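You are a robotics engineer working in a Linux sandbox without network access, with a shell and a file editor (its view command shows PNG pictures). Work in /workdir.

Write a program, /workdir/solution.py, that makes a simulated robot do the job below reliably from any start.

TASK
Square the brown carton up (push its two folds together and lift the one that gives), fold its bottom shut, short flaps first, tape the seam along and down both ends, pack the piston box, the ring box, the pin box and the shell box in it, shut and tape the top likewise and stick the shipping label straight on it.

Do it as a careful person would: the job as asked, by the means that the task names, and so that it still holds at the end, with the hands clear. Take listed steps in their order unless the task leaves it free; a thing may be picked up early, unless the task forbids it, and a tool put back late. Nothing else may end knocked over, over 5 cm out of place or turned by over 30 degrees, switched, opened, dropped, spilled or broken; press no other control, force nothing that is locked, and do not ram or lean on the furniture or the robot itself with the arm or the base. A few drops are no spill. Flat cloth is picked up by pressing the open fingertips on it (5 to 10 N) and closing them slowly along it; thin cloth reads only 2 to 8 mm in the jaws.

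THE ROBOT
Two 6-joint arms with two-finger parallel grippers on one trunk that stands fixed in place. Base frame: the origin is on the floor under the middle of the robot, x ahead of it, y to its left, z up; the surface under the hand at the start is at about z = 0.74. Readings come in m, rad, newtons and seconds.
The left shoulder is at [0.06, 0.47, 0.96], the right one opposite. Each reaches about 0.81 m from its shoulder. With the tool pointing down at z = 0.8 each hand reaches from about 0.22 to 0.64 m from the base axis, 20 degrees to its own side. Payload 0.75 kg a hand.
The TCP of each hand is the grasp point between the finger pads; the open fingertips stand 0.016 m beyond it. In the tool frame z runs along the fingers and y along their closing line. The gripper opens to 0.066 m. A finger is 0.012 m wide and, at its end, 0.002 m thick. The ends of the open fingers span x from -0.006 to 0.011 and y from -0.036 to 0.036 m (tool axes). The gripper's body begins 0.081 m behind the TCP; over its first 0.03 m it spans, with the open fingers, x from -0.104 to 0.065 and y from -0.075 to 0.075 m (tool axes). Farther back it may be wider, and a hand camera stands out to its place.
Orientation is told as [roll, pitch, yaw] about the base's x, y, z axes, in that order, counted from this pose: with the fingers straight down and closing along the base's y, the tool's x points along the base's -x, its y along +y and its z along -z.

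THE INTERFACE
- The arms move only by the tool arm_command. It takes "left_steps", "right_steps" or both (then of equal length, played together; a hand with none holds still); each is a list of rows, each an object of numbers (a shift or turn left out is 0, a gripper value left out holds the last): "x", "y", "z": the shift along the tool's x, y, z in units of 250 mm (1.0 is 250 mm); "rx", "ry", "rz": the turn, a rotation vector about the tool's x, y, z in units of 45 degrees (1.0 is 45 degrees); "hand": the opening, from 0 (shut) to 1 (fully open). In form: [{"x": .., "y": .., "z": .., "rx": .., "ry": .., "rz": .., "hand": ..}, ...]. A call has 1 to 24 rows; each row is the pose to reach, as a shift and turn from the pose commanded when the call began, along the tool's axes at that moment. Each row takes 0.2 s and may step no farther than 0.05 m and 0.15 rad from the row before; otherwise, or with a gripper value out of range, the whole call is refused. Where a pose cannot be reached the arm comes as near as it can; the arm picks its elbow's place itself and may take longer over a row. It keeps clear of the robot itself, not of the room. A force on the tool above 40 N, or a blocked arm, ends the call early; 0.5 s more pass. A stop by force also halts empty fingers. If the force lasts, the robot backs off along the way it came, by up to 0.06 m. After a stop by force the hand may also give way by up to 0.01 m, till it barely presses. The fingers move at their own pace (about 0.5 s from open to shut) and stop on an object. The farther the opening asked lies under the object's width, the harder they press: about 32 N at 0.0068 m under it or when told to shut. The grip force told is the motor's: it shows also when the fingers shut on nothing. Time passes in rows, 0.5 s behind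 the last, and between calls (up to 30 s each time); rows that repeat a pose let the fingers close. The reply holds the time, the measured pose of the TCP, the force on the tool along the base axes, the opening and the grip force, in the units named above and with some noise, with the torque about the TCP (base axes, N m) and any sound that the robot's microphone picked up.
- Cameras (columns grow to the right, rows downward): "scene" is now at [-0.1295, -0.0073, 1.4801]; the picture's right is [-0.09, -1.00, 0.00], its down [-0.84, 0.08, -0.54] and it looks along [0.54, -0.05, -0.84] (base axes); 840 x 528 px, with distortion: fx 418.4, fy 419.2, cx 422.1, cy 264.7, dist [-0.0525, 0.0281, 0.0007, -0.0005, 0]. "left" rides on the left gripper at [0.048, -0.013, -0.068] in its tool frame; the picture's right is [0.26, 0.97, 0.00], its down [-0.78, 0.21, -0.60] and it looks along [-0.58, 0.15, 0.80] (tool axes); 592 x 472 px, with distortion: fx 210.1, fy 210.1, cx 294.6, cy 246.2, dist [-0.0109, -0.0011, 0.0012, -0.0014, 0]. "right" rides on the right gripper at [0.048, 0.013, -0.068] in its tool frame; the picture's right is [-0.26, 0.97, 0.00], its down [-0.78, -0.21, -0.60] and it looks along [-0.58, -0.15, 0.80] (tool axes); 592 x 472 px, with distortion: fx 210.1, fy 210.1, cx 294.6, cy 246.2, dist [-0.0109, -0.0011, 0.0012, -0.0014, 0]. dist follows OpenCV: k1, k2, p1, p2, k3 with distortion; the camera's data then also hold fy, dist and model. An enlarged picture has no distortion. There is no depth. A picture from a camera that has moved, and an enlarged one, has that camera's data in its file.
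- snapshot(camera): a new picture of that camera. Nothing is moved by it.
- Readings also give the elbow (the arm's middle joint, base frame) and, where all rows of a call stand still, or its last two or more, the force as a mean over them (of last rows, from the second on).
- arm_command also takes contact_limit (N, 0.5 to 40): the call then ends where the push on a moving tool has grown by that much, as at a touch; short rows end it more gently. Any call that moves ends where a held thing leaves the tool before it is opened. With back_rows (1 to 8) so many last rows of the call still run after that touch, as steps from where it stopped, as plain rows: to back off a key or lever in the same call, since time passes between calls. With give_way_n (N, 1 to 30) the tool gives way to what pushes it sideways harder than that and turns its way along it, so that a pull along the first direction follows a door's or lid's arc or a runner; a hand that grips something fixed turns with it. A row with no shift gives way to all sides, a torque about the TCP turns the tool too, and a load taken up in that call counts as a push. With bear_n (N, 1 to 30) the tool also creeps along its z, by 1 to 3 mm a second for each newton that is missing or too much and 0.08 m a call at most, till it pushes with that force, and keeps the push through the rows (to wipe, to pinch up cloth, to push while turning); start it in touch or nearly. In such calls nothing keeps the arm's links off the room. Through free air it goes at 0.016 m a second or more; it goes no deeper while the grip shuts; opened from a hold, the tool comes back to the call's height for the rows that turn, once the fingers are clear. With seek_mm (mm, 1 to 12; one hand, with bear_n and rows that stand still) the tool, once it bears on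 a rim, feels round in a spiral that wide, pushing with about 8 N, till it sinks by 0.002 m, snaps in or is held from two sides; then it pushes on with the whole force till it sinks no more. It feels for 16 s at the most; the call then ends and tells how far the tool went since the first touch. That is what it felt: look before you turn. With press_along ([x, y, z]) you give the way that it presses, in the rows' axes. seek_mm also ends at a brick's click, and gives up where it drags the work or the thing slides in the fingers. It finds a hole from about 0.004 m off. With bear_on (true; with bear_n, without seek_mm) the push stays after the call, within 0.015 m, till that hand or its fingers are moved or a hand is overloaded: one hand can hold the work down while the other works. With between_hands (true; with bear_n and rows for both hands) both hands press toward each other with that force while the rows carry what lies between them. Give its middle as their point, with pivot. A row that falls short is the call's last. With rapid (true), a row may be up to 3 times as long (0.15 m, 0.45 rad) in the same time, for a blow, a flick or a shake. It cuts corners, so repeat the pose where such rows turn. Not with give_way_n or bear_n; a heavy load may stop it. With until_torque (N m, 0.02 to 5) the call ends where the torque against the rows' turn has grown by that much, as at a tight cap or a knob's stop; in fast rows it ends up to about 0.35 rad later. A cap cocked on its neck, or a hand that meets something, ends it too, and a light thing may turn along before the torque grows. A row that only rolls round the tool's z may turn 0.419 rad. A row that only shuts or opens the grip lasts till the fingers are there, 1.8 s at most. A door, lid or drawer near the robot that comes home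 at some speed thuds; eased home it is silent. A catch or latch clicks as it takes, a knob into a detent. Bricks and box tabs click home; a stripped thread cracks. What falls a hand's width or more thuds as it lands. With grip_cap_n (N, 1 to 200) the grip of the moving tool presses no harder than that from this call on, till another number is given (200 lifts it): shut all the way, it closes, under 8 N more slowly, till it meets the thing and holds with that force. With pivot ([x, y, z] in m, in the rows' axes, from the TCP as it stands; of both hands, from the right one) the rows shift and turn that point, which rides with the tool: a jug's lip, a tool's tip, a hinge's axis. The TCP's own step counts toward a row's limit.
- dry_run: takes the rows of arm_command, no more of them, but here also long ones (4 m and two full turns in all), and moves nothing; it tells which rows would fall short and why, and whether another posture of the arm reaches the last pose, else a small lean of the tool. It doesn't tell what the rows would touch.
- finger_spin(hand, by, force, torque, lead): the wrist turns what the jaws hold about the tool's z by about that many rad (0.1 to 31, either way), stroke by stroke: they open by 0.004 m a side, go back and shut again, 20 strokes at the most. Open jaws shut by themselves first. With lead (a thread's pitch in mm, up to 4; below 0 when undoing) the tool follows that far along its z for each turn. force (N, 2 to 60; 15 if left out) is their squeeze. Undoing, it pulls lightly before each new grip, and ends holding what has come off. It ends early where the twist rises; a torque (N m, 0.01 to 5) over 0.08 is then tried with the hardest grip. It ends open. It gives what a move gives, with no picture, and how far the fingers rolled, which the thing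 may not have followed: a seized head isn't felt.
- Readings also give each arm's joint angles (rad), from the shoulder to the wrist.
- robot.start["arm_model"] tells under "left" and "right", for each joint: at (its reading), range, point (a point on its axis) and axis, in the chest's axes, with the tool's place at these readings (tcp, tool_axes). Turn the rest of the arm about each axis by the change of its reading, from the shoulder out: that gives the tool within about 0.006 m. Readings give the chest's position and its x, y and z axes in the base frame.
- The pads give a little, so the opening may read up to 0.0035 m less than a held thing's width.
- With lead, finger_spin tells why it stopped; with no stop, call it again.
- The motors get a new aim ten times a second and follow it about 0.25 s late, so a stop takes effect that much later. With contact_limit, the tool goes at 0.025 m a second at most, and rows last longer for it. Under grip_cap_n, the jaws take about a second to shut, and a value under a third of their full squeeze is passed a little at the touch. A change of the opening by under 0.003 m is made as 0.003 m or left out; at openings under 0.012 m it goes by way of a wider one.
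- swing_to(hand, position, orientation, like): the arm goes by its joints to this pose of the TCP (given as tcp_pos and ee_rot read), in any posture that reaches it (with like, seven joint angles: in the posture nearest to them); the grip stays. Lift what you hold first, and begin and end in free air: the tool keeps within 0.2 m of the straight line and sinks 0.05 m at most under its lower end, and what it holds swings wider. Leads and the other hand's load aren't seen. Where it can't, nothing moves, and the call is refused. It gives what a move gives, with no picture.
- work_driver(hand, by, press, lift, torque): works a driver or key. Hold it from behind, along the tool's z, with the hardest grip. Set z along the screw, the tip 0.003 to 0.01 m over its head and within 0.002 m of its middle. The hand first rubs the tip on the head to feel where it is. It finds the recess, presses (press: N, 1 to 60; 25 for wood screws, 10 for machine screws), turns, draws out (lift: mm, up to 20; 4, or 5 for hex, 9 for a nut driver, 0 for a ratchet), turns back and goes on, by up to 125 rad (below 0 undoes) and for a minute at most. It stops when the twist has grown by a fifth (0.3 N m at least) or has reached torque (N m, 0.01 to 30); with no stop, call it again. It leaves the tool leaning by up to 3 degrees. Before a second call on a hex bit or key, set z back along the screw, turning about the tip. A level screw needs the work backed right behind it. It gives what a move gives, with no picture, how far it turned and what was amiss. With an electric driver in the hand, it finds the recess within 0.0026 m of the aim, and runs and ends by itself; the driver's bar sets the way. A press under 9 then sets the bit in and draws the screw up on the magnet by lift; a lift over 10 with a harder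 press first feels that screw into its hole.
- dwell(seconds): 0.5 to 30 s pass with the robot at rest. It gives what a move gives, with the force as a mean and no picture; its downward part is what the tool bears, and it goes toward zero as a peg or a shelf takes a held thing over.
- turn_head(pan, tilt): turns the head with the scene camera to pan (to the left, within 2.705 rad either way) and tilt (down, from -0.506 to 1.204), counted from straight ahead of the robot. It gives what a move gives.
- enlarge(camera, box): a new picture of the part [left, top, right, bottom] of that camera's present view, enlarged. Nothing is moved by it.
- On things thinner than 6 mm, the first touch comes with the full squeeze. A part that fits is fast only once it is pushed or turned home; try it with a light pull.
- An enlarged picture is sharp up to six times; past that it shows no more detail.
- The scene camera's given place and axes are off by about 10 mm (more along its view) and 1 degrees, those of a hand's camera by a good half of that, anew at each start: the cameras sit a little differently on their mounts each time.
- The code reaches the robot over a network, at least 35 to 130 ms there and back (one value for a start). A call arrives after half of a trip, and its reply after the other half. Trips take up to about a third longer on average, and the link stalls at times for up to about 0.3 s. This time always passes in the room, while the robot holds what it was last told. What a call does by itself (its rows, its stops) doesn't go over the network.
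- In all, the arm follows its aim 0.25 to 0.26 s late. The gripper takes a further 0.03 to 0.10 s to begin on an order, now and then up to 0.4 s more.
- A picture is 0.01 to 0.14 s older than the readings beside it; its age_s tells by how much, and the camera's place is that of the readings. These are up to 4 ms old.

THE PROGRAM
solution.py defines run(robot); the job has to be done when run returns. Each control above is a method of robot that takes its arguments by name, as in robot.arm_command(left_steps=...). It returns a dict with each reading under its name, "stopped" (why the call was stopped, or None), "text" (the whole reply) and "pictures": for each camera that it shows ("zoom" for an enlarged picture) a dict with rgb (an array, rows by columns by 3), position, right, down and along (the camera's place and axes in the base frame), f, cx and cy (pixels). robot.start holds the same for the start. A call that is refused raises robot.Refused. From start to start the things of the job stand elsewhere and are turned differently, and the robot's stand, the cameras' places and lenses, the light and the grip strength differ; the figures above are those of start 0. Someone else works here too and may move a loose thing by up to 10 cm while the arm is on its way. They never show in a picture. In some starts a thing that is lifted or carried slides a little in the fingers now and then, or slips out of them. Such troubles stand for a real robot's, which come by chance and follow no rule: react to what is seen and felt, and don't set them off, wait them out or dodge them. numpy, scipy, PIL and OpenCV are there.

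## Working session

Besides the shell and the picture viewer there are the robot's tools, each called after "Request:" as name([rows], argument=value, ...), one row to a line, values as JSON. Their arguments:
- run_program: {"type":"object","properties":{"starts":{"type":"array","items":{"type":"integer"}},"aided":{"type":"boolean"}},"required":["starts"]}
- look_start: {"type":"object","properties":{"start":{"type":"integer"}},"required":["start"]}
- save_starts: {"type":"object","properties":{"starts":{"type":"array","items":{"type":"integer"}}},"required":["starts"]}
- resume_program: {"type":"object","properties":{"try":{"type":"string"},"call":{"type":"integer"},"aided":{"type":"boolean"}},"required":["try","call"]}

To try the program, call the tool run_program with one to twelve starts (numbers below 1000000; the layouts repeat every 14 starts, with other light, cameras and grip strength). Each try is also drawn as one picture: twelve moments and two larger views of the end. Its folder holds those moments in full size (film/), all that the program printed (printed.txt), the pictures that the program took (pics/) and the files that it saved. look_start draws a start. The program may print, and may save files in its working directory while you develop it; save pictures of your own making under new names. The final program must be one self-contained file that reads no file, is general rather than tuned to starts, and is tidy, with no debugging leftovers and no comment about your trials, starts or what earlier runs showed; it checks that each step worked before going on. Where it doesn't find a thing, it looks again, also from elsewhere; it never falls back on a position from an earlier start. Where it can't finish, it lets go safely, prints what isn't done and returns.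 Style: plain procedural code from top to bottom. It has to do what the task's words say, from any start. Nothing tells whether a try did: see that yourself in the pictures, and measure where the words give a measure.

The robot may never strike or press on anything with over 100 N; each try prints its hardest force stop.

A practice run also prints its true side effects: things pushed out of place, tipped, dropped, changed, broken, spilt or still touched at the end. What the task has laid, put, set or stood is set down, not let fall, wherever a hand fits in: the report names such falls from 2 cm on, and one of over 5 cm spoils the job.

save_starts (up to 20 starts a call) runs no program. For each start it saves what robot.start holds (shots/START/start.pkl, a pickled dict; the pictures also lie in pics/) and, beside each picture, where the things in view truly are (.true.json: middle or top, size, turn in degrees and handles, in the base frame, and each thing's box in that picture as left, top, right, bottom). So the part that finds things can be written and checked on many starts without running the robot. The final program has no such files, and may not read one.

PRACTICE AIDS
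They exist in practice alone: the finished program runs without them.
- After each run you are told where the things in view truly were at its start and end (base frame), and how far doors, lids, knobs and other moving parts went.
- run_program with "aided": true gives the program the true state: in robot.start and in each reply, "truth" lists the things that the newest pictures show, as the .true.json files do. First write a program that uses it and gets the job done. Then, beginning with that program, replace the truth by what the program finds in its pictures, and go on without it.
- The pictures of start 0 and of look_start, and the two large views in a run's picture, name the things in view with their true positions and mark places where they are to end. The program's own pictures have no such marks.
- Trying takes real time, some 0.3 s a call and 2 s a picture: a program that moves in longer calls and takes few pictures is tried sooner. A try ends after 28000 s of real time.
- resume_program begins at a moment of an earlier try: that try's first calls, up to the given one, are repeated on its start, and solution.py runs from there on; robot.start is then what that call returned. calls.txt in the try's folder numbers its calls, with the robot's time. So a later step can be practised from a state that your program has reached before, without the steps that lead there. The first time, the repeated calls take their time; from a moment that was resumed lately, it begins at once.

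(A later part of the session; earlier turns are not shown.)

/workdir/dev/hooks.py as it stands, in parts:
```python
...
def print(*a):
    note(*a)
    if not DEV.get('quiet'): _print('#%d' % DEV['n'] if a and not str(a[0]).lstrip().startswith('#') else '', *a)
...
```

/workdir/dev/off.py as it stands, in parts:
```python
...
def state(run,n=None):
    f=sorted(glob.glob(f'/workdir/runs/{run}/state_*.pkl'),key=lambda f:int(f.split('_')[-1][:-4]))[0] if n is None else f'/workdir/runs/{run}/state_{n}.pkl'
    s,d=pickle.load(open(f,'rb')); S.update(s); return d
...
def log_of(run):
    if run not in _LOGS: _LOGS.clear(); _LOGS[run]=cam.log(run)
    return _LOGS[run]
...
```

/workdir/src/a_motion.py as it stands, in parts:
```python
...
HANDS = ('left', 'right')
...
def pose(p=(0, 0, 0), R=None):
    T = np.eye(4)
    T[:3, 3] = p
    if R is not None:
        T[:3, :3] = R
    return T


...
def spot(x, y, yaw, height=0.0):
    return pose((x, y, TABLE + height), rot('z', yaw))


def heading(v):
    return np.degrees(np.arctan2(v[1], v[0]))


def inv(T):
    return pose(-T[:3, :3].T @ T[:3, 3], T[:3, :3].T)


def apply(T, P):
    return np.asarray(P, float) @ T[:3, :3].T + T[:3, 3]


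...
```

Request:
run_program(starts=[16,22,36,43,47,48,53,55], aided=true)

```text
start 16: the program ran to its end; ended at 1136 s after 616 calls; force stops 0; side effects: none; picture: runs/065_start16/film.png
truly, at the start (base frame, m): brown carton middle [0.452, -0.059, 0.742], turned -87.0 degrees; piston box middle [0.586, 0.145, 0.766], turned -40.0 degrees; brown carton inside top [0.407, -0.061, 0.818], turned -87.0 degrees; ring box middle [0.474, 0.329, 0.75], turned 111.0 degrees; pin box middle [0.656, 0.251, 0.752], turned -97.0 degrees; shell box middle [0.321, 0.18, 0.754], turned 159.0 degrees; shipping label middle [0.696, -0.315, 0.815], turned -117.0 degrees; brown carton left bottom flap middle [0.365, -0.034, 0.748], turned to 0.0 degrees (shut 90.0, open 0.0); brown carton front bottom flap middle [0.363, -0.064, 0.742], turned to 0.0 degrees (shut 90.0, open 0.0); brown carton back bottom flap middle [0.372, -0.214, 0.751], turned to 0.0 degrees (shut 90.0, open 0.0); brown carton left wall middle [0.45, -0.029, 0.748], turned to 2.0 degrees (shut 90.0, open 0.0); brown carton back wall middle [0.461, -0.208, 0.751], turned to 178.0 degrees (shut 90.0, open 0.0); brown carton left top flap middle [0.535, -0.024, 0.748], turned to 0.0 degrees (shut 90.0, open 0.0); brown carton front top flap middle [0.54, -0.053, 0.742], turned to 0.0 degrees (shut 90.0, open 0.0); brown carton back top flap middle [0.549, -0.203, 0.751], turned to 0.0 degrees (shut 90.0, open 0.0)
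truly, at the end (base frame, m): brown carton middle [0.457, 0.011, 0.792], turned -94.0 degrees; brown carton inside top [0.38, 0.016, 0.748], turned -94.0 degrees; shipping label middle [0.414, 0.009, 0.845], turned -3.0 degrees
truly, parts that move: brown carton left bottom flap turns from 90 (shut) to 0 (open) degrees: 0 at the start, 0 to 164.9 on the way, 89.7 at the end; brown carton front bottom flap turns from 90 (shut) to 0 (open) degrees: 0 at the start, 0 to 90.6 on the way, 90.1 at the end; brown carton back bottom flap turns from 90 (shut) to 0 (open) degrees: 0 at the start, 0 to 90.5 on the way, 90 at the end; brown carton left wall turns from 90 (shut) to 0 (open) degrees: 2 at the start, 2 to 135 on the way, 87.5 at the end; brown carton back wall turns from 90 (shut) to 0 (open) degrees: 178 at the start, 45 to 178 on the way, 92.5 at the end; brown carton left top flap turns from 90 (shut) to 0 (open) degrees: 0 at the start, 0 to 166.2 on the way, 95.7 at the end; brown carton front top flap turns from 90 (shut) to 0 (open) degrees: 0 at the start, -111.5 to 90.5 on the way, 90.4 at the end; brown carton back top flap turns from 90 (shut) to 0 (open) degrees: 0 at the start, -126.9 to 90.5 on the way, 90.1 at the end
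   #210 fold_short_flaps STOPPED: stopped in row 1 (left hand): the held thing left the tool; the commanded pose is now the 
   #479 fold_short_flaps STOPPED: stopped in row 1 (left hand): the held thing left the tool; the commanded pose is now the 
#616 The carton is packed, taped and labelled.

start 22: the program ran to its end; ended at 1331 s after 723 calls; force stops 0; side effects: none; picture: runs/065_start22/film.png
truly, at the start (base frame, m): brown carton middle [0.416, -0.106, 0.742], turned -83.0 degrees; piston box middle [0.634, -0.082, 0.766], turned 2.0 degrees; brown carton inside top [0.372, -0.111, 0.818], turned -83.0 degrees; ring box middle [0.333, 0.078, 0.75], turned -26.0 degrees; pin box middle [0.419, 0.105, 0.752], turned -49.0 degrees; shell box middle [0.456, 0.272, 0.754], turned 23.0 degrees; shipping label middle [0.611, -0.372, 0.815], turned -108.0 degrees; brown carton left bottom flap middle [0.328, -0.087, 0.748], turned to 0.0 degrees (shut 90.0, open 0.0); brown carton front bottom flap middle [0.328, -0.117, 0.742], turned to 0.0 degrees (shut 90.0, open 0.0); brown carton back bottom flap middle [0.346, -0.266, 0.751], turned to 0.0 degrees (shut 90.0, open 0.0); brown carton left wall middle [0.412, -0.076, 0.748], turned to 2.0 degrees (shut 90.0, open 0.0); brown carton back wall middle [0.435, -0.255, 0.751], turned to 178.0 degrees (shut 90.0, open 0.0); brown carton left top flap middle [0.496, -0.065, 0.748], turned to 0.0 degrees (shut 90.0, open 0.0); brown carton front top flap middle [0.504, -0.095, 0.742], turned to 0.0 degrees (shut 90.0, open 0.0); brown carton back top flap middle [0.523, -0.243, 0.751], turned to 0.0 degrees (shut 90.0, open 0.0)
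truly, at the end (base frame, m): brown carton middle [0.454, 0.02, 0.792], turned -91.0 degrees; brown carton inside top [0.377, 0.022, 0.748], turned -91.0 degrees; shipping label middle [0.41, 0.019, 0.845], turned -1.0 degrees
truly, parts that move: brown carton left bottom flap turns from 90 (shut) to 0 (open) degrees: 0 at the start, 0 to 165.9 on the way, 89.7 at the end; brown carton front bottom flap turns from 90 (shut) to 0 (open) degrees: 0 at the start, 0 to 90.6 on the way, 90.1 at the end; brown carton back bottom flap turns from 90 (shut) to 0 (open) degrees: 0 at the start, 0 to 90.5 on the way, 90 at the end; brown carton left wall turns from 90 (shut) to 0 (open) degrees: 2 at the start, 2 to 135 on the way, 87.6 at the end; brown carton back wall turns from 90 (shut) to 0 (open) degrees: 178 at the start, 45 to 178 on the way, 92.4 at the end; brown carton left top flap turns from 90 (shut) to 0 (open) degrees: 0 at the start, 0 to 164.5 on the way, 94.5 at the end; brown carton front top flap turns from 90 (shut) to 0 (open) degrees: 0 at the start, -111.5 to 90.5 on the way, 90.4 at the end; brown carton back top flap turns from 90 (shut) to 0 (open) degrees: 0 at the start, -126.8 to 90.5 on the way, 90 at the end
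#162 shift box: the piston box is no longer where it was
   #261 fold_short_flaps STOPPED: stopped in row 2 (left hand): the held thing left the tool; the commanded pose is now the 
   #510 fold_short_flaps STOPPED: stopped in row 1 (left hand): the held thing left the tool; the commanded pose is now the 
#566 shut and tape: the right arm cannot reach
#567 shut and tape: no free way for the arms
   #568 withdraw: heard: snap
#723 The carton is packed, taped and labelled.

start 36: the program ran to its end; ended at 1282 s after 714 calls; force stops 0; side effects: none; picture: runs/065_start36/film.png
truly, at the start (base frame, m): brown carton middle [0.416, -0.106, 0.742], turned -83.0 degrees; piston box middle [0.634, -0.082, 0.766], turned 2.0 degrees; brown carton inside top [0.372, -0.111, 0.818], turned -83.0 degrees; ring box middle [0.333, 0.078, 0.75], turned -26.0 degrees; pin box middle [0.419, 0.105, 0.752], turned -49.0 degrees; shell box middle [0.456, 0.272, 0.754], turned 23.0 degrees; shipping label middle [0.612, -0.371, 0.815], turned -108.0 degrees; brown carton back bottom flap middle [0.347, -0.266, 0.751], turned to 0.0 degrees (shut 90.0, open 0.0); brown carton back wall middle [0.435, -0.254, 0.751], turned to 178.0 degrees (shut 90.0, open 0.0); brown carton left wall middle [0.412, -0.076, 0.748], turned to 2.0 degrees (shut 90.0, open 0.0); brown carton left top flap middle [0.496, -0.065, 0.748], turned to 0.0 degrees (shut 90.0, open 0.0); brown carton left bottom flap middle [0.328, -0.086, 0.748], turned to 0.0 degrees (shut 90.0, open 0.0); brown carton front bottom flap middle [0.328, -0.117, 0.742], turned to 0.0 degrees (shut 90.0, open 0.0); brown carton back top flap middle [0.523, -0.243, 0.751], turned to 0.0 degrees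 (shut 90.0, open 0.0); brown carton front top flap middle [0.504, -0.095, 0.742], turned to 0.0 degrees (shut 90.0, open 0.0); red tape gun middle [0.429, -0.536, 0.769], turned 10.0 degrees
truly, at the end (base frame, m): brown carton middle [0.455, 0.019, 0.792], turned -91.0 degrees; brown carton inside top [0.378, 0.02, 0.748], turned -91.0 degrees; shipping label middle [0.411, 0.018, 0.845], turned -1.0 degrees
truly, parts that move: brown carton back bottom flap turns from 90 (shut) to 0 (open) degrees: 0 at the start, 0 to 90.6 on the way, 90 at the end; brown carton back wall turns from 90 (shut) to 0 (open) degrees: 178 at the start, 45 to 178 on the way, 91.5 at the end; brown carton left wall turns from 90 (shut) to 0 (open) degrees: 2 at the start, 2 to 135 on the way, 88.5 at the end; brown carton left top flap turns from 90 (shut) to 0 (open) degrees: 0 at the start, 0 to 164.2 on the way, 94.8 at the end; brown carton left bottom flap turns from 90 (shut) to 0 (open) degrees: 0 at the start, 0 to 164.4 on the way, 89.8 at the end; brown carton front bottom flap turns from 90 (shut) to 0 (open) degrees: 0 at the start, 0 to 90.8 on the way, 90.1 at the end; brown carton back top flap turns from 90 (shut) to 0 (open) degrees: 0 at the start, -125.7 to 90.7 on the way, 90.2 at the end; brown carton front top flap turns from 90 (shut) to 0 (open) degrees: 0 at the start, -111 to 90.6 on the way, 90.5 at the end
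   #98 pick_box STOPPED: stopped in row 5 (left hand): the held thing left the tool; the commanded pose is now the 
#98 shift box: the arms were stopped: stopped in row 5 (left hand): the held thing left the tool; the commanded pose is now the measured one
#99 shift box: the shell box slipped out
   #278 fold_short_flaps STOPPED: stopped in row 1 (right hand): the held thing left the tool; the commanded pose is now the
   #529 fold_short_flaps STOPPED: stopped in row 1 (left hand): the held thing left the tool; the commanded pose is now the 
   #571 take_gun STOPPED: stopped in row 12 (right hand): the held thing left the tool; the commanded pose is now th
#573 shut and tape: the tape gun slipped out
#714 The carton is packed, taped and labelled.

start 43: the program ran to its end; ended at 1378 s after 741 calls; force stops 0; side effects: none; picture: runs/065_start43/film.png
truly, at the start (base frame, m): brown carton middle [0.426, -0.011, 0.742], turned -74.0 degrees; piston box middle [0.615, -0.059, 0.766], turned -16.0 degrees; brown carton inside top [0.383, -0.023, 0.818], turned -74.0 degrees; ring box middle [0.446, 0.21, 0.75], turned -98.0 degrees; pin box middle [0.313, 0.311, 0.752], turned -36.0 degrees; shell box middle [0.534, 0.199, 0.754], turned 159.0 degrees; shipping label middle [0.625, -0.335, 0.815], turned -85.0 degrees; brown carton left bottom flap middle [0.336, -0.005, 0.748], turned to 0.0 degrees (shut 90.0, open 0.0); brown carton left wall middle [0.418, 0.018, 0.748], turned to 2.0 degrees (shut 90.0, open 0.0); brown carton front bottom flap middle [0.341, -0.035, 0.742], turned to 0.0 degrees (shut 90.0, open 0.0); brown carton left top flap middle [0.5, 0.041, 0.748], turned to 0.0 degrees (shut 90.0, open 0.0); brown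 carton back bottom flap middle [0.381, -0.179, 0.751], turned to 0.0 degrees (shut 90.0, open 0.0); brown carton front top flap middle [0.512, 0.013, 0.742], turned to 0.0 degrees (shut 90.0, open 0.0); brown carton back wall middle [0.467, -0.155, 0.751], turned to 178.0 degrees (shut 90.0, open 0.0); brown carton back top flap middle [0.552, -0.131, 0.751], turned to 0.0 degrees (shut 90.0, open 0.0)
truly, at the end (base frame, m): brown carton middle [0.454, 0.018, 0.792], turned -92.0 degrees; brown carton inside top [0.378, 0.021, 0.748], turned -92.0 degrees; shipping label middle [0.345, 0.02, 0.846], turned -2.0 degrees
truly, parts that move: brown carton left bottom flap turns from 90 (shut) to 0 (open) degrees: 0 at the start, 0 to 163 on the way, 89.7 at the end; brown carton left wall turns from 90 (shut) to 0 (open) degrees: 2 at the start, 2 to 135 on the way, 87.4 at the end; brown carton front bottom flap turns from 90 (shut) to 0 (open) degrees: 0 at the start, 0 to 90.6 on the way, 90.1 at the end; brown carton left top flap turns from 90 (shut) to 0 (open) degrees: 0 at the start, 0 to 163.9 on the way, 94.7 at the end; brown carton back bottom flap turns from 90 (shut) to 0 (open) degrees: 0 at the start, 0 to 90.5 on the way, 90 at the end; brown carton front top flap turns from 90 (shut) to 0 (open) degrees: 0 at the start, -107.4 to 90.4 on the way, 90.3 at the end; brown carton back wall turns from 90 (shut) to 0 (open) degrees: 178 at the start, 45 to 178 on the way, 92.6 at the end; brown carton back top flap turns from 90 (shut) to 0 (open) degrees: 0 at the start, -127.8 to 90.4 on the way, 90.2 at the end
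#119 shift box: the ring box is no longer where it was
#576 shut and tape: the right arm cannot reach
#577 shut and tape: no free way for the arms
   #579 carry_gun: heard: snap
   #696 take_label: right hand out of reach, approached as far as the arm can: row 12 (row 12: the arm can't take that pose from this posture; short by 0.005 m and 0.035 rad)
#696 lay label: a hand met something on its way
#741 The carton is packed, taped and labelled.

start 47: the program ran to its end; ended at 1350 s after 716 calls; force stops 0; side effects: none; picture: runs/065_start47/film.png
truly, at the start (base frame, m): brown carton middle [0.355, -0.126, 0.742], turned -3.0 degrees; piston box middle [0.435, 0.07, 0.766], turned 34.0 degrees; brown carton inside top [0.353, -0.17, 0.818], turned -3.0 degrees; ring box middle [0.483, 0.176, 0.75], turned -130.0 degrees; pin box middle [0.305, 0.125, 0.752], turned 166.0 degrees; shell box middle [0.463, 0.295, 0.754], turned -140.0 degrees; shipping label middle [0.649, -0.425, 0.815], turned -104.0 degrees; brown carton left wall middle [0.325, -0.125, 0.748], turned to 2.0 degrees (shut 90.0, open 0.0); brown carton left bottom flap middle [0.321, -0.209, 0.748], turned to 0.0 degrees (shut 90.0, open 0.0); brown carton front bottom flap middle [0.351, -0.215, 0.742], turned to 0.0 degrees (shut 90.0, open 0.0); brown carton left top flap middle [0.329, -0.04, 0.748], turned to 0.0 degrees (shut 90.0, open 0.0); brown carton front top flap middle [0.359, -0.037, 0.742], turned to 0.0 degrees (shut 90.0, open 0.0); brown carton back wall middle [0.505, -0.133, 0.751], turned to 178.0 degrees (shut 90.0, open 0.0); brown carton back bottom flap middle [0.501, -0.222, 0.751], turned to 0.0 degrees (shut 90.0, open 0.0); brown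 carton back top flap middle [0.509, -0.044, 0.751], turned to 0.0 degrees (shut 90.0, open 0.0)
truly, at the end (base frame, m): brown carton middle [0.44, 0.018, 0.792], turned -92.0 degrees; brown carton inside top [0.364, 0.021, 0.748], turned -92.0 degrees; shipping label middle [0.395, 0.014, 0.845], turned -2.0 degrees
truly, parts that move: brown carton left wall turns from 90 (shut) to 0 (open) degrees: 2 at the start, 2 to 135 on the way, 87.5 at the end; brown carton left bottom flap turns from 90 (shut) to 0 (open) degrees: 0 at the start, 0 to 162.4 on the way, 89.8 at the end; brown carton front bottom flap turns from 90 (shut) to 0 (open) degrees: 0 at the start, 0 to 90.6 on the way, 90.1 at the end; brown carton left top flap turns from 90 (shut) to 0 (open) degrees: 0 at the start, 0 to 162.5 on the way, 93.9 at the end; brown carton front top flap turns from 90 (shut) to 0 (open) degrees: 0 at the start, -105.9 to 90.4 on the way, 90.4 at the end; brown carton back wall turns from 90 (shut) to 0 (open) degrees: 178 at the start, 45 to 178 on the way, 92.5 at the end; brown carton back bottom flap turns from 90 (shut) to 0 (open) degrees: 0 at the start, 0 to 90.5 on the way, 90 at the end; brown carton back top flap turns from 90 (shut) to 0 (open) degrees: 0 at the start, -127 to 90.5 on the way, 90 at the end
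#170 shift box: the piston box is no longer where it was
   #504 fold_short_flaps STOPPED: stopped in row 3 (right hand): the held thing left the tool; the commanded pose is now the
#560 shut and tape: the right arm cannot reach
#561 shut and tape: no free way for the arms
   #562 withdraw: heard: snap
#716 The carton is packed, taped and labelled.

start 48: the program crashed; ended at 933 s after 504 calls; force stops 0; side effects: pk carton back top is still touched; pk gun is still touched; pk carton left is still touched; pk carton front top is still touched; picture: runs/065_start48/film.png
truly, at the start (base frame, m): piston box middle [0.56, 0.275, 0.766], turned -33.0 degrees; brown carton inside top [0.37, 0.035, 0.818], turned -90.0 degrees; ring box middle [0.335, 0.339, 0.75], turned -177.0 degrees; pin box middle [0.611, 0.187, 0.752], turned -18.0 degrees; shell box middle [0.448, 0.37, 0.754], turned -120.0 degrees; shipping label middle [0.615, -0.31, 0.815], turned -90.0 degrees; brown carton back bottom flap middle [0.326, -0.115, 0.751], turned to 0.0 degrees (shut 90.0, open 0.0); brown carton back wall middle [0.415, -0.115, 0.751], turned to 178.0 degrees (shut 90.0, open 0.0); brown carton front bottom flap middle [0.326, 0.035, 0.742], turned to 0.0 degrees (shut 90.0, open 0.0); brown carton back top flap middle [0.504, -0.115, 0.751], turned to 0.0 degrees (shut 90.0, open 0.0); brown carton left bottom flap middle [0.33, 0.065, 0.748], turned to 0.0 degrees (shut 90.0, open 0.0); brown carton left wall middle [0.415, 0.065, 0.748], turned to 2.0 degrees (shut 90.0, open 0.0); brown carton front top flap middle [0.504, 0.035, 0.742], turned to 0.0 degrees (shut 90.0, open 0.0); brown carton left top flap middle [0.5, 0.065, 0.748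], turned to 0.0 degrees (shut 90.0, open 0.0); red tape gun middle [0.429, -0.436, 0.769], turned 10.0 degrees; label feeder middle [0.641, -0.31, 0.777], turned -90.0 degrees
truly, at the end (base frame, m): brown carton middle [0.417, -0.098, 0.792], turned -62.0 degrees; piston box middle [0.315, -0.157, 0.769], turned -152.0 degrees; ring box middle [0.405, -0.153, 0.757], turned 27.0 degrees; pin box middle [0.343, -0.108, 0.759], turned -62.0 degrees; shell box middle [0.383, -0.094, 0.76], turned -62.0 degrees; shipping label middle [0.615, -0.31, 0.815], turned -90.0 degrees; brown carton back top flap middle [0.319, -0.158, 0.843], turned to 90.5 degrees (shut 90.0, open 0.0); brown carton front top flap middle [0.384, -0.116, 0.844], turned to 88.3 degrees (shut 90.0, open 0.0); brown carton left top flap middle [0.32, -0.075, 0.836], turned to 94.3 degrees (shut 90.0, open 0.0); brown carton right top flap middle [0.383, -0.198, 0.836], turned to 95.0 degrees (shut 90.0, open 0.0); red tape gun middle [0.506, -0.423, 0.985], turned 10.0 degrees; brown carton back wall middle [0.285, -0.176, 0.792], turned to 92.4 degrees (shut 90.0, open 0.0); brown carton left wall middle [0.3, -0.043, 0.792], turned to 87.6 degrees (shut 90.0, open 0.0); brown carton back bottom flap middle [0.319, -0.158, 0.742], turned to 90.0 degrees (shut 90.0, open 0.0); brown carton front bottom flap middle [0.384, -0.116, 0.742], turned to 90.1 degrees (shut 90.0, open 0.0); brown carton left bottom flap middle [0.32, -0.075, 0.745], turned to 89.7 degrees (shut 90.0, open 0.0)
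truly, parts that move: brown carton back bottom flap turns from 90 (shut) to 0 (open) degrees: 0 at the start, 0 to 90.5 on the way, 90 at the end; brown carton back wall turns from 90 (shut) to 0 (open) degrees: 178 at the start, 45 to 178 on the way, 92.4 at the end; brown carton front bottom flap turns from 90 (shut) to 0 (open) degrees: 0 at the start, 0 to 90.5 on the way, 90.1 at the end; brown carton back top flap turns from 90 (shut) to 0 (open) degrees: 0 at the start, -125.9 to 90.5 on the way, 90.5 at the end; brown carton left bottom flap turns from 90 (shut) to 0 (open) degrees: 0 at the start, 0 to 162.2 on the way, 89.7 at the end; brown carton left wall turns from 90 (shut) to 0 (open) degrees: 2 at the start, 2 to 135 on the way, 87.6 at the end; brown carton front top flap turns from 90 (shut) to 0 (open) degrees: 0 at the start, -115.5 to 90.4 on the way, 88.3 at the end; brown carton left top flap turns from 90 (shut) to 0 (open) degrees: 0 at the start, 0 to 163.4 on the way, 94.3 at the end
   #458 fold_short_flaps STOPPED: stopped in row 2 (right hand): the held thing left the tool; the commanded pose is now the
Traceback (most recent call last):
  File "solution.py", line 2140, in run
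    persist(*steps[0][1:])
    ~~~~~~~^^^^^^^^^^^^^^^
  File "solution.py", line 2231, in persist
    r = _persist(step, *args)
  File "solution.py", line 1341, in persist
    return step(*args)
  File "solution.py", line 1896, in shut_and_tape
    lay_tape(S['carton'], S['rim'])
    ~~~~~~~~^^^^^^^^^^^^^^^^^^^^^^^
  File "solution.py", line 1812, in lay_tape
    carry_gun(best_posture('right', course)[0], solids)
    ~~~~~~~~~^^^^^^^^^^^^^^^^^^^^^^^^^^^^^^^^^^^^^^^^^^
  File "solution.py", line 1738, in carry_gun
    ways = [[q]] + [[np.r_[parking(a)[:5], b[5]], q] for a in (now, q) for b in (q, now)]
                                           ~^^^
TypeError: 'NoneType' object is not subscriptable

start 53: the program ran to its end; ended at 393 s after 242 calls; force stops 0; side effects: none; picture: runs/065_start53/film.png
truly, at the start (base frame, m): brown carton middle [0.443, 0.142, 0.742], turned -83.0 degrees; piston box middle [0.636, 0.3, 0.766], turned 138.0 degrees; brown carton inside top [0.399, 0.137, 0.818], turned -83.0 degrees; ring box middle [0.442, 0.37, 0.75], turned -173.0 degrees; pin box middle [0.528, 0.357, 0.752], turned -30.0 degrees; shell box middle [0.387, 0.474, 0.754], turned -123.0 degrees; shipping label middle [0.686, -0.21, 0.815], turned -91.0 degrees; brown carton back bottom flap middle [0.374, -0.018, 0.751], turned to 0.0 degrees (shut 90.0, open 0.0); brown carton back wall middle [0.462, -0.007, 0.751], turned to 178.0 degrees (shut 90.0, open 0.0); brown carton front bottom flap middle [0.355, 0.131, 0.742], turned to 0.0 degrees (shut 90.0, open 0.0); brown carton left bottom flap middle [0.355, 0.161, 0.748], turned to 0.0 degrees (shut 90.0, open 0.0); brown carton left wall middle [0.44, 0.172, 0.748],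 turned to 2.0 degrees (shut 90.0, open 0.0); brown carton back top flap middle [0.55, 0.004, 0.751], turned to 0.0 degrees (shut 90.0, open 0.0); brown carton front top flap middle [0.531, 0.153, 0.742], turned to 0.0 degrees (shut 90.0, open 0.0); brown carton left top flap middle [0.524, 0.182, 0.748], turned to 0.0 degrees (shut 90.0, open 0.0); red tape gun middle [0.479, -0.336, 0.769], turned 10.0 degrees
truly, at the end (base frame, m): brown carton middle [0.443, 0.142, 0.742], turned -83.0 degrees; piston box middle [0.636, 0.3, 0.766], turned 138.0 degrees; brown carton inside top [0.399, 0.137, 0.818], turned -83.0 degrees; ring box middle [0.442, 0.37, 0.75], turned -173.0 degrees; pin box middle [0.528, 0.357, 0.752], turned -30.0 degrees; shell box middle [0.387, 0.474, 0.754], turned -123.0 degrees; shipping label middle [0.686, -0.21, 0.815], turned -91.0 degrees
truly, parts that move: brown carton back bottom flap turns from 90 (shut) to 0 (open) degrees: 0 at the start, 0 to 0 on the way, 0 at the end; brown carton back wall turns from 90 (shut) to 0 (open) degrees: 178 at the start, 178 to 178 on the way, 178 at the end; brown carton front bottom flap turns from 90 (shut) to 0 (open) degrees: 0 at the start, 0 to 0 on the way, 0 at the end; brown carton left bottom flap turns from 90 (shut) to 0 (open) degrees: 0 at the start, 0 to 0 on the way, 0 at the end; brown carton left wall turns from 90 (shut) to 0 (open) degrees: 2 at the start, 2 to 2 on the way, 2 at the end; brown carton back top flap turns from 90 (shut) to 0 (open) degrees: 0 at the start, 0 to 0 on the way, 0 at the end; brown carton front top flap turns from 90 (shut) to 0 (open) degrees: 0 at the start, 0 to 0 on the way, 0 at the end; brown carton left top flap turns from 90 (shut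) to 0 (open) degrees: 0 at the start, 0 to 0 on the way, 0 at the end
#93 shift box: the ring box is no longer where it was
#100 shift box: the ring box is no longer where it was
#107 shift box: the ring box is no longer where it was
#114 shift box: the ring box is no longer where it was
#114 clear bench: shift box failed four times
#135 shift box: the ring box is no longer where it was
#142 shift box: the ring box is no longer where it was
#149 shift box: the ring box is no longer where it was
#156 shift box: the ring box is no longer where it was
#156 clear bench: shift box failed four times
#177 shift box: the ring box is no longer where it was
#184 shift box: the ring box is no longer where it was
#191 shift box: the ring box is no longer where it was
#198 shift box: the ring box is no longer where it was
#198 clear bench: shift box failed four times
#219 shift box: the ring box is no longer where it was
#226 shift box: the ring box is no longer where it was
#233 shift box: the ring box is no longer where it was
#240 shift box: the ring box is no longer where it was
#240 clear bench: shift box failed four times
#240 Not done: make room, square the carton up, stand it on its top, shut and tape the bottom, put the tape gun down, turn the carton over, open its top, pack the piston box, pack the ring box, pack the pin box, pack the shell box, shut and tape the top, put the tape gun back, stick the label on, check the label.

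start 55: the program ran to its end; ended at 1276 s after 670 calls; force stops 0; side effects: none; picture: runs/065_start55/film.png
truly, at the start (base frame, m): brown carton middle [0.415, 0.085, 0.742], turned -90.0 degrees; piston box middle [0.524, 0.394, 0.766], turned -169.0 degrees; brown carton inside top [0.37, 0.085, 0.818], turned -90.0 degrees; ring box middle [0.353, 0.263, 0.75], turned -166.0 degrees; pin box middle [0.599, 0.16, 0.752], turned 53.0 degrees; shell box middle [0.348, 0.37, 0.754], turned -74.0 degrees; shipping label middle [0.615, -0.26, 0.815], turned -90.0 degrees; brown carton back bottom flap middle [0.326, -0.065, 0.751], turned to 0.0 degrees (shut 90.0, open 0.0); brown carton back wall middle [0.415, -0.065, 0.751], turned to 178.0 degrees (shut 90.0, open 0.0); brown carton front bottom flap middle [0.326, 0.085, 0.742], turned to 0.0 degrees (shut 90.0, open 0.0); brown carton back top flap middle [0.504, -0.065, 0.751], turned to 0.0 degrees (shut 90.0, open 0.0); brown carton left bottom flap middle [0.33, 0.115, 0.748], turned to 0.0 degrees (shut 90.0, open 0.0); brown carton left wall middle [0.415, 0.115, 0.748], turned to 2.0 degrees (shut 90.0, open 0.0); brown carton front top flap middle [0.504, 0.085, 0.742], turned to 0.0 degrees (shut 90.0, open 0.0); brown carton left top flap middle [0.5, 0.115, 0.748], turned to 0.0 degrees (shut 90.0, open 0.0); red tape gun middle [0.429, -0.386, 0.769], turned 10.0 degrees
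truly, at the end (base frame, m): brown carton middle [0.451, 0.016, 0.792], turned -93.0 degrees; brown carton inside top [0.374, 0.019, 0.748], turned -93.0 degrees; shipping label middle [0.405, 0.015, 0.845], turned -2.0 degrees
truly, parts that move: brown carton back bottom flap turns from 90 (shut) to 0 (open) degrees: 0 at the start, 0 to 90.5 on the way, 90.1 at the end; brown carton back wall turns from 90 (shut) to 0 (open) degrees: 178 at the start, 45 to 178 on the way, 92.5 at the end; brown carton front bottom flap turns from 90 (shut) to 0 (open) degrees: 0 at the start, 0 to 90.5 on the way, 90.1 at the end; brown carton back top flap turns from 90 (shut) to 0 (open) degrees: 0 at the start, -124.8 to 90.5 on the way, 90 at the end; brown carton left bottom flap turns from 90 (shut) to 0 (open) degrees: 0 at the start, 0 to 161.2 on the way, 89.7 at the end; brown carton left wall turns from 90 (shut) to 0 (open) degrees: 2 at the start, 2 to 135 on the way, 87.5 at the end; brown carton front top flap turns from 90 (shut) to 0 (open) degrees: 0 at the start, -114 to 90.5 on the way, 90.4 at the end; brown carton left top flap turns from 90 (shut) to 0 (open) degrees: 0 at the start, 0 to 163.1 on the way, 94.7 at the end
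   #128 put_box STOPPED: stopped in row 5 (left hand): the force on the tool changed by as much as was asked; the c
#398 pack box: the grip missed the pin box
#517 shut and tape: the right arm cannot reach
#518 shut and tape: no free way for the arms
   #519 withdraw: heard: snap
#670 The carton is packed, taped and labelled.
```

```bash
cd /workdir && cat > dev/t1.py <<'EOF'
exec(open('/workdir/dev/off.py').read())
for run,a,b in (('065_start48',470,504),('065_start55',484,518),('065_start47',526,561),('065_start22',530,567),('065_start43',542,577),('065_start16',500,535)):
    state(run); L=log_of(run); out=[]; last=None
    for n in range(a,b+1):
        _,nm,args,r,st=L[n]
        t=next((t for t in r.get('truth',[]) if t['name']=='brown carton inside'),None); c=next((t for t in r.get('truth',[]) if t['name']=='brown carton'),None)
        if c:
            P=apply(spot(*c['centre'][:2],c['yaw']),(0,-0.0768,0)); cur=(round(P[0]*1000),round(P[1]*1000),c['yaw'])
            if cur!=last: out.append('%d%s:%d,%d,%d'%(n,''.join(h[0] for h in HANDS if h+'_steps' in args),*cur))
            last=cur
    print(run,[l for l in open(f'/workdir/runs/{run}/notes.txt') if l.startswith('plan')][0].split(') ')[-1].strip(),' '.join(out))
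EOF
python dev/t1.py; grep -h leg runs/065_start55/notes.txt | cut -c1-140
```

```text
065_start48 (0.350 -0.165 -52) 470:383,25,-91 475lr:384,25,-94 476lr:361,-129,-61 477lr:355,-156,-55 485lr:353,-131,-62 486l:352,-131,-62 487r:351,-131,-62 488l:350,-132,-62 489l:350,-133,-62 499r:349,-133,-62 502r:349,-134,-62
065_start55 (0.350 -0.150 -49) 484lr:352,-144,-52 490lr:354,-125,-59 491l:349,-127,-59 492r:346,-128,-59 493l:344,-129,-58
065_start47 (0.350 -0.150 -46) 526:341,-144,-49 531lr:344,-123,-56 532l:341,-126,-56 533r:338,-127,-56 534l:336,-128,-56 535l:336,-129,-56 559r:336,-128,-56 561lr:336,-129,-56
065_start22 (0.335 -0.180 -55) 530lr:343,-173,-56 537lr:349,-147,-62 538l:349,-148,-62 539r:348,-148,-62 540l:344,-149,-62 541l:344,-150,-62 546r:344,-151,-62
065_start43 (0.335 -0.180 -55) 542:344,-174,-57 547lr:343,-152,-65 549r:342,-152,-65 550l:339,-155,-64 551l:339,-156,-64
065_start16 (0.395 -0.150 -49) 500lr:391,-149,-52 506lr:388,-130,-59 508r:385,-132,-58 510l:385,-133,-58
#228 leg roller [ 55   5 189] believed [ 65  -3 190] phi 268 side 1 twist -1 droop 57 [0.292, -0.205, 0.866] -45.0
#231 leg roller [-99   5 190] believed [-101    0  191] phi 305 side 0 twist 1 droop 57 [0.293, -0.204, 0.866] -45.0
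#233 leg roller [-117    6  159] believed [-104    1  177] phi 325 side -0 twist -3 droop 56 [0.293, -0.204, 0.866] -45.0
#514 leg roller [ 60   1 116] believed [ 65  -2 115] phi 269 side -1 twist -0 droop 53 [0.409, -0.088, 0.792] -58.0
#517 leg roller [-103    2  117] believed [-102    0  117] phi 304 side -1 twist 1 droop 53 [0.409, -0.088, 0.792] -58.0
#586 leg roller [ 59  -2 116] believed [ 62  -6 115] phi 270 side -1 twist -1 droop 54 [0.411, -0.1, 0.792] -52.0
#589 leg roller [-105    1  116] believed [-102    0  118] phi 304 side -1 twist 0 droop 53 [0.411, -0.099, 0.792] -52.0
#591 leg roller [-116    2   88] believed [-103    1  105] phi 325 side -1 twist 1 droop 53 [0.411, -0.1, 0.792] -52.0
```

```bash
cd /workdir && cat > dev/drift.py <<'EOF'
"""how far the carton moves while its top's long flaps are folded"""
exec(open('/workdir/dev/off.py').read())
for run in sys.argv[1:]:
    marks=[l.split() for l in open(f'/workdir/runs/{run}/notes.txt') if l.startswith('MARK') and 'shut_and' in l]
    if len(marks)<2: continue
    L=log_of(run); a=int(marks[1][1]); out=[]; first=None
    for n in range(a+20,a+60):
        if n not in L: break
        _,nm,args,r,st=L[n]; c=next((t for t in r.get('truth',[]) if t['name']=='brown carton'),None)
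        if c is None: continue
        T=spot(*c['centre'][:2],c['yaw'])@pose((0,-0.0768,0))
        if first is None and nm=='arm_command' and args.get('left_steps',[{}])[0].get('hand')==0 and 'right_steps' in args: first=(n,T)
        if first and first[0]<n<first[0]+12 and nm=='arm_command':
            d=inv(first[1])@T; out.append('%s%d,%d,%d'%(''.join(h[0] for h in HANDS if h+'_steps' in args),d[0,3]*1000,d[1,3]*1000,round(heading(d[:3,0]))))
    if first: print(run,'(%.3f %.3f %.0f)'%(*first[1][:2,3],heading(first[1][:3,0])),' '.join(out))
EOF
python dev/drift.py $(ls runs | grep -E '^06[45]')
```

```text
064_start17 (0.363 -0.149 -48) lr0,2,0 l0,1,0 r0,-2,1 l0,-2,1 l0,-2,1 r0,-2,1 r0,-2,1
064_start20 (0.354 -0.171 -55) lr0,8,1 l0,6,1 r0,5,2 l-1,2,2 l-1,2,2 r-1,2,2 r-1,2,2
064_start22 (0.344 -0.201 -54) lr0,0,0 lr0,0,0 lr0,0,0 lr0,0,0
064_start31 (0.359 -0.152 -49) lr0,4,0 l1,2,0 r0,0,0 l0,0,0 l0,0,0 r0,0,0 r0,0,0
064_start36 (0.345 -0.189 -56) lr0,0,0 lr0,0,0 lr0,0,0 lr0,0,0
064_start40 (0.352 -0.114 -45) lr0,0,1 l0,0,1 r0,-2,2 l0,-3,2 l-1,-4,2 r-1,-4,2 r-1,-4,2
064_start41 (0.349 -0.147 -52) lr0,2,0 l0,2,0 r1,-1,1 l1,-1,1 l1,-1,1 r1,-1,1 r1,-1,1
065_start16 (0.391 -0.149 -52) lr-17,9,-7 l-17,9,-7 r-17,5,-6 l-17,5,-6 l-17,5,-6 r-17,5,-6 r-17,5,-6
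065_start22 (0.343 -0.173 -56) lr-18,19,-6 l-17,18,-6 r-17,17,-6 l-19,14,-6 l-18,13,-6 r-18,13,-6 r-18,13,-6
065_start36 (0.344 -0.174 -56) lr-16,14,-5 l-17,13,-6 r-17,12,-6 l-17,9,-6 l-16,8,-6 r-16,8,-6 r-16,8,-6
065_start43 (0.344 -0.174 -57) lr-18,11,-8 l-18,11,-8 r-18,10,-8 l-18,6,-7 l-17,6,-7 r-17,6,-7 r-17,6,-7
065_start47 (0.341 -0.144 -49) lr-14,16,-7 l-13,12,-7 r-14,9,-7 l-15,7,-7 l-14,6,-7 r-14,6,-7 r-14,6,-7
065_start48 (0.355 -0.156 -55) lr-21,12,-7 l-22,11,-7 r-22,11,-7 l-22,9,-7 l-21,9,-7 r-21,9,-7 r-21,9,-7
065_start55 (0.352 -0.144 -52) lr-14,13,-7 l-16,8,-7 r-17,5,-7 l-17,2,-6 l-17,2,-6 r-17,2,-6 r-17,2,-6
```

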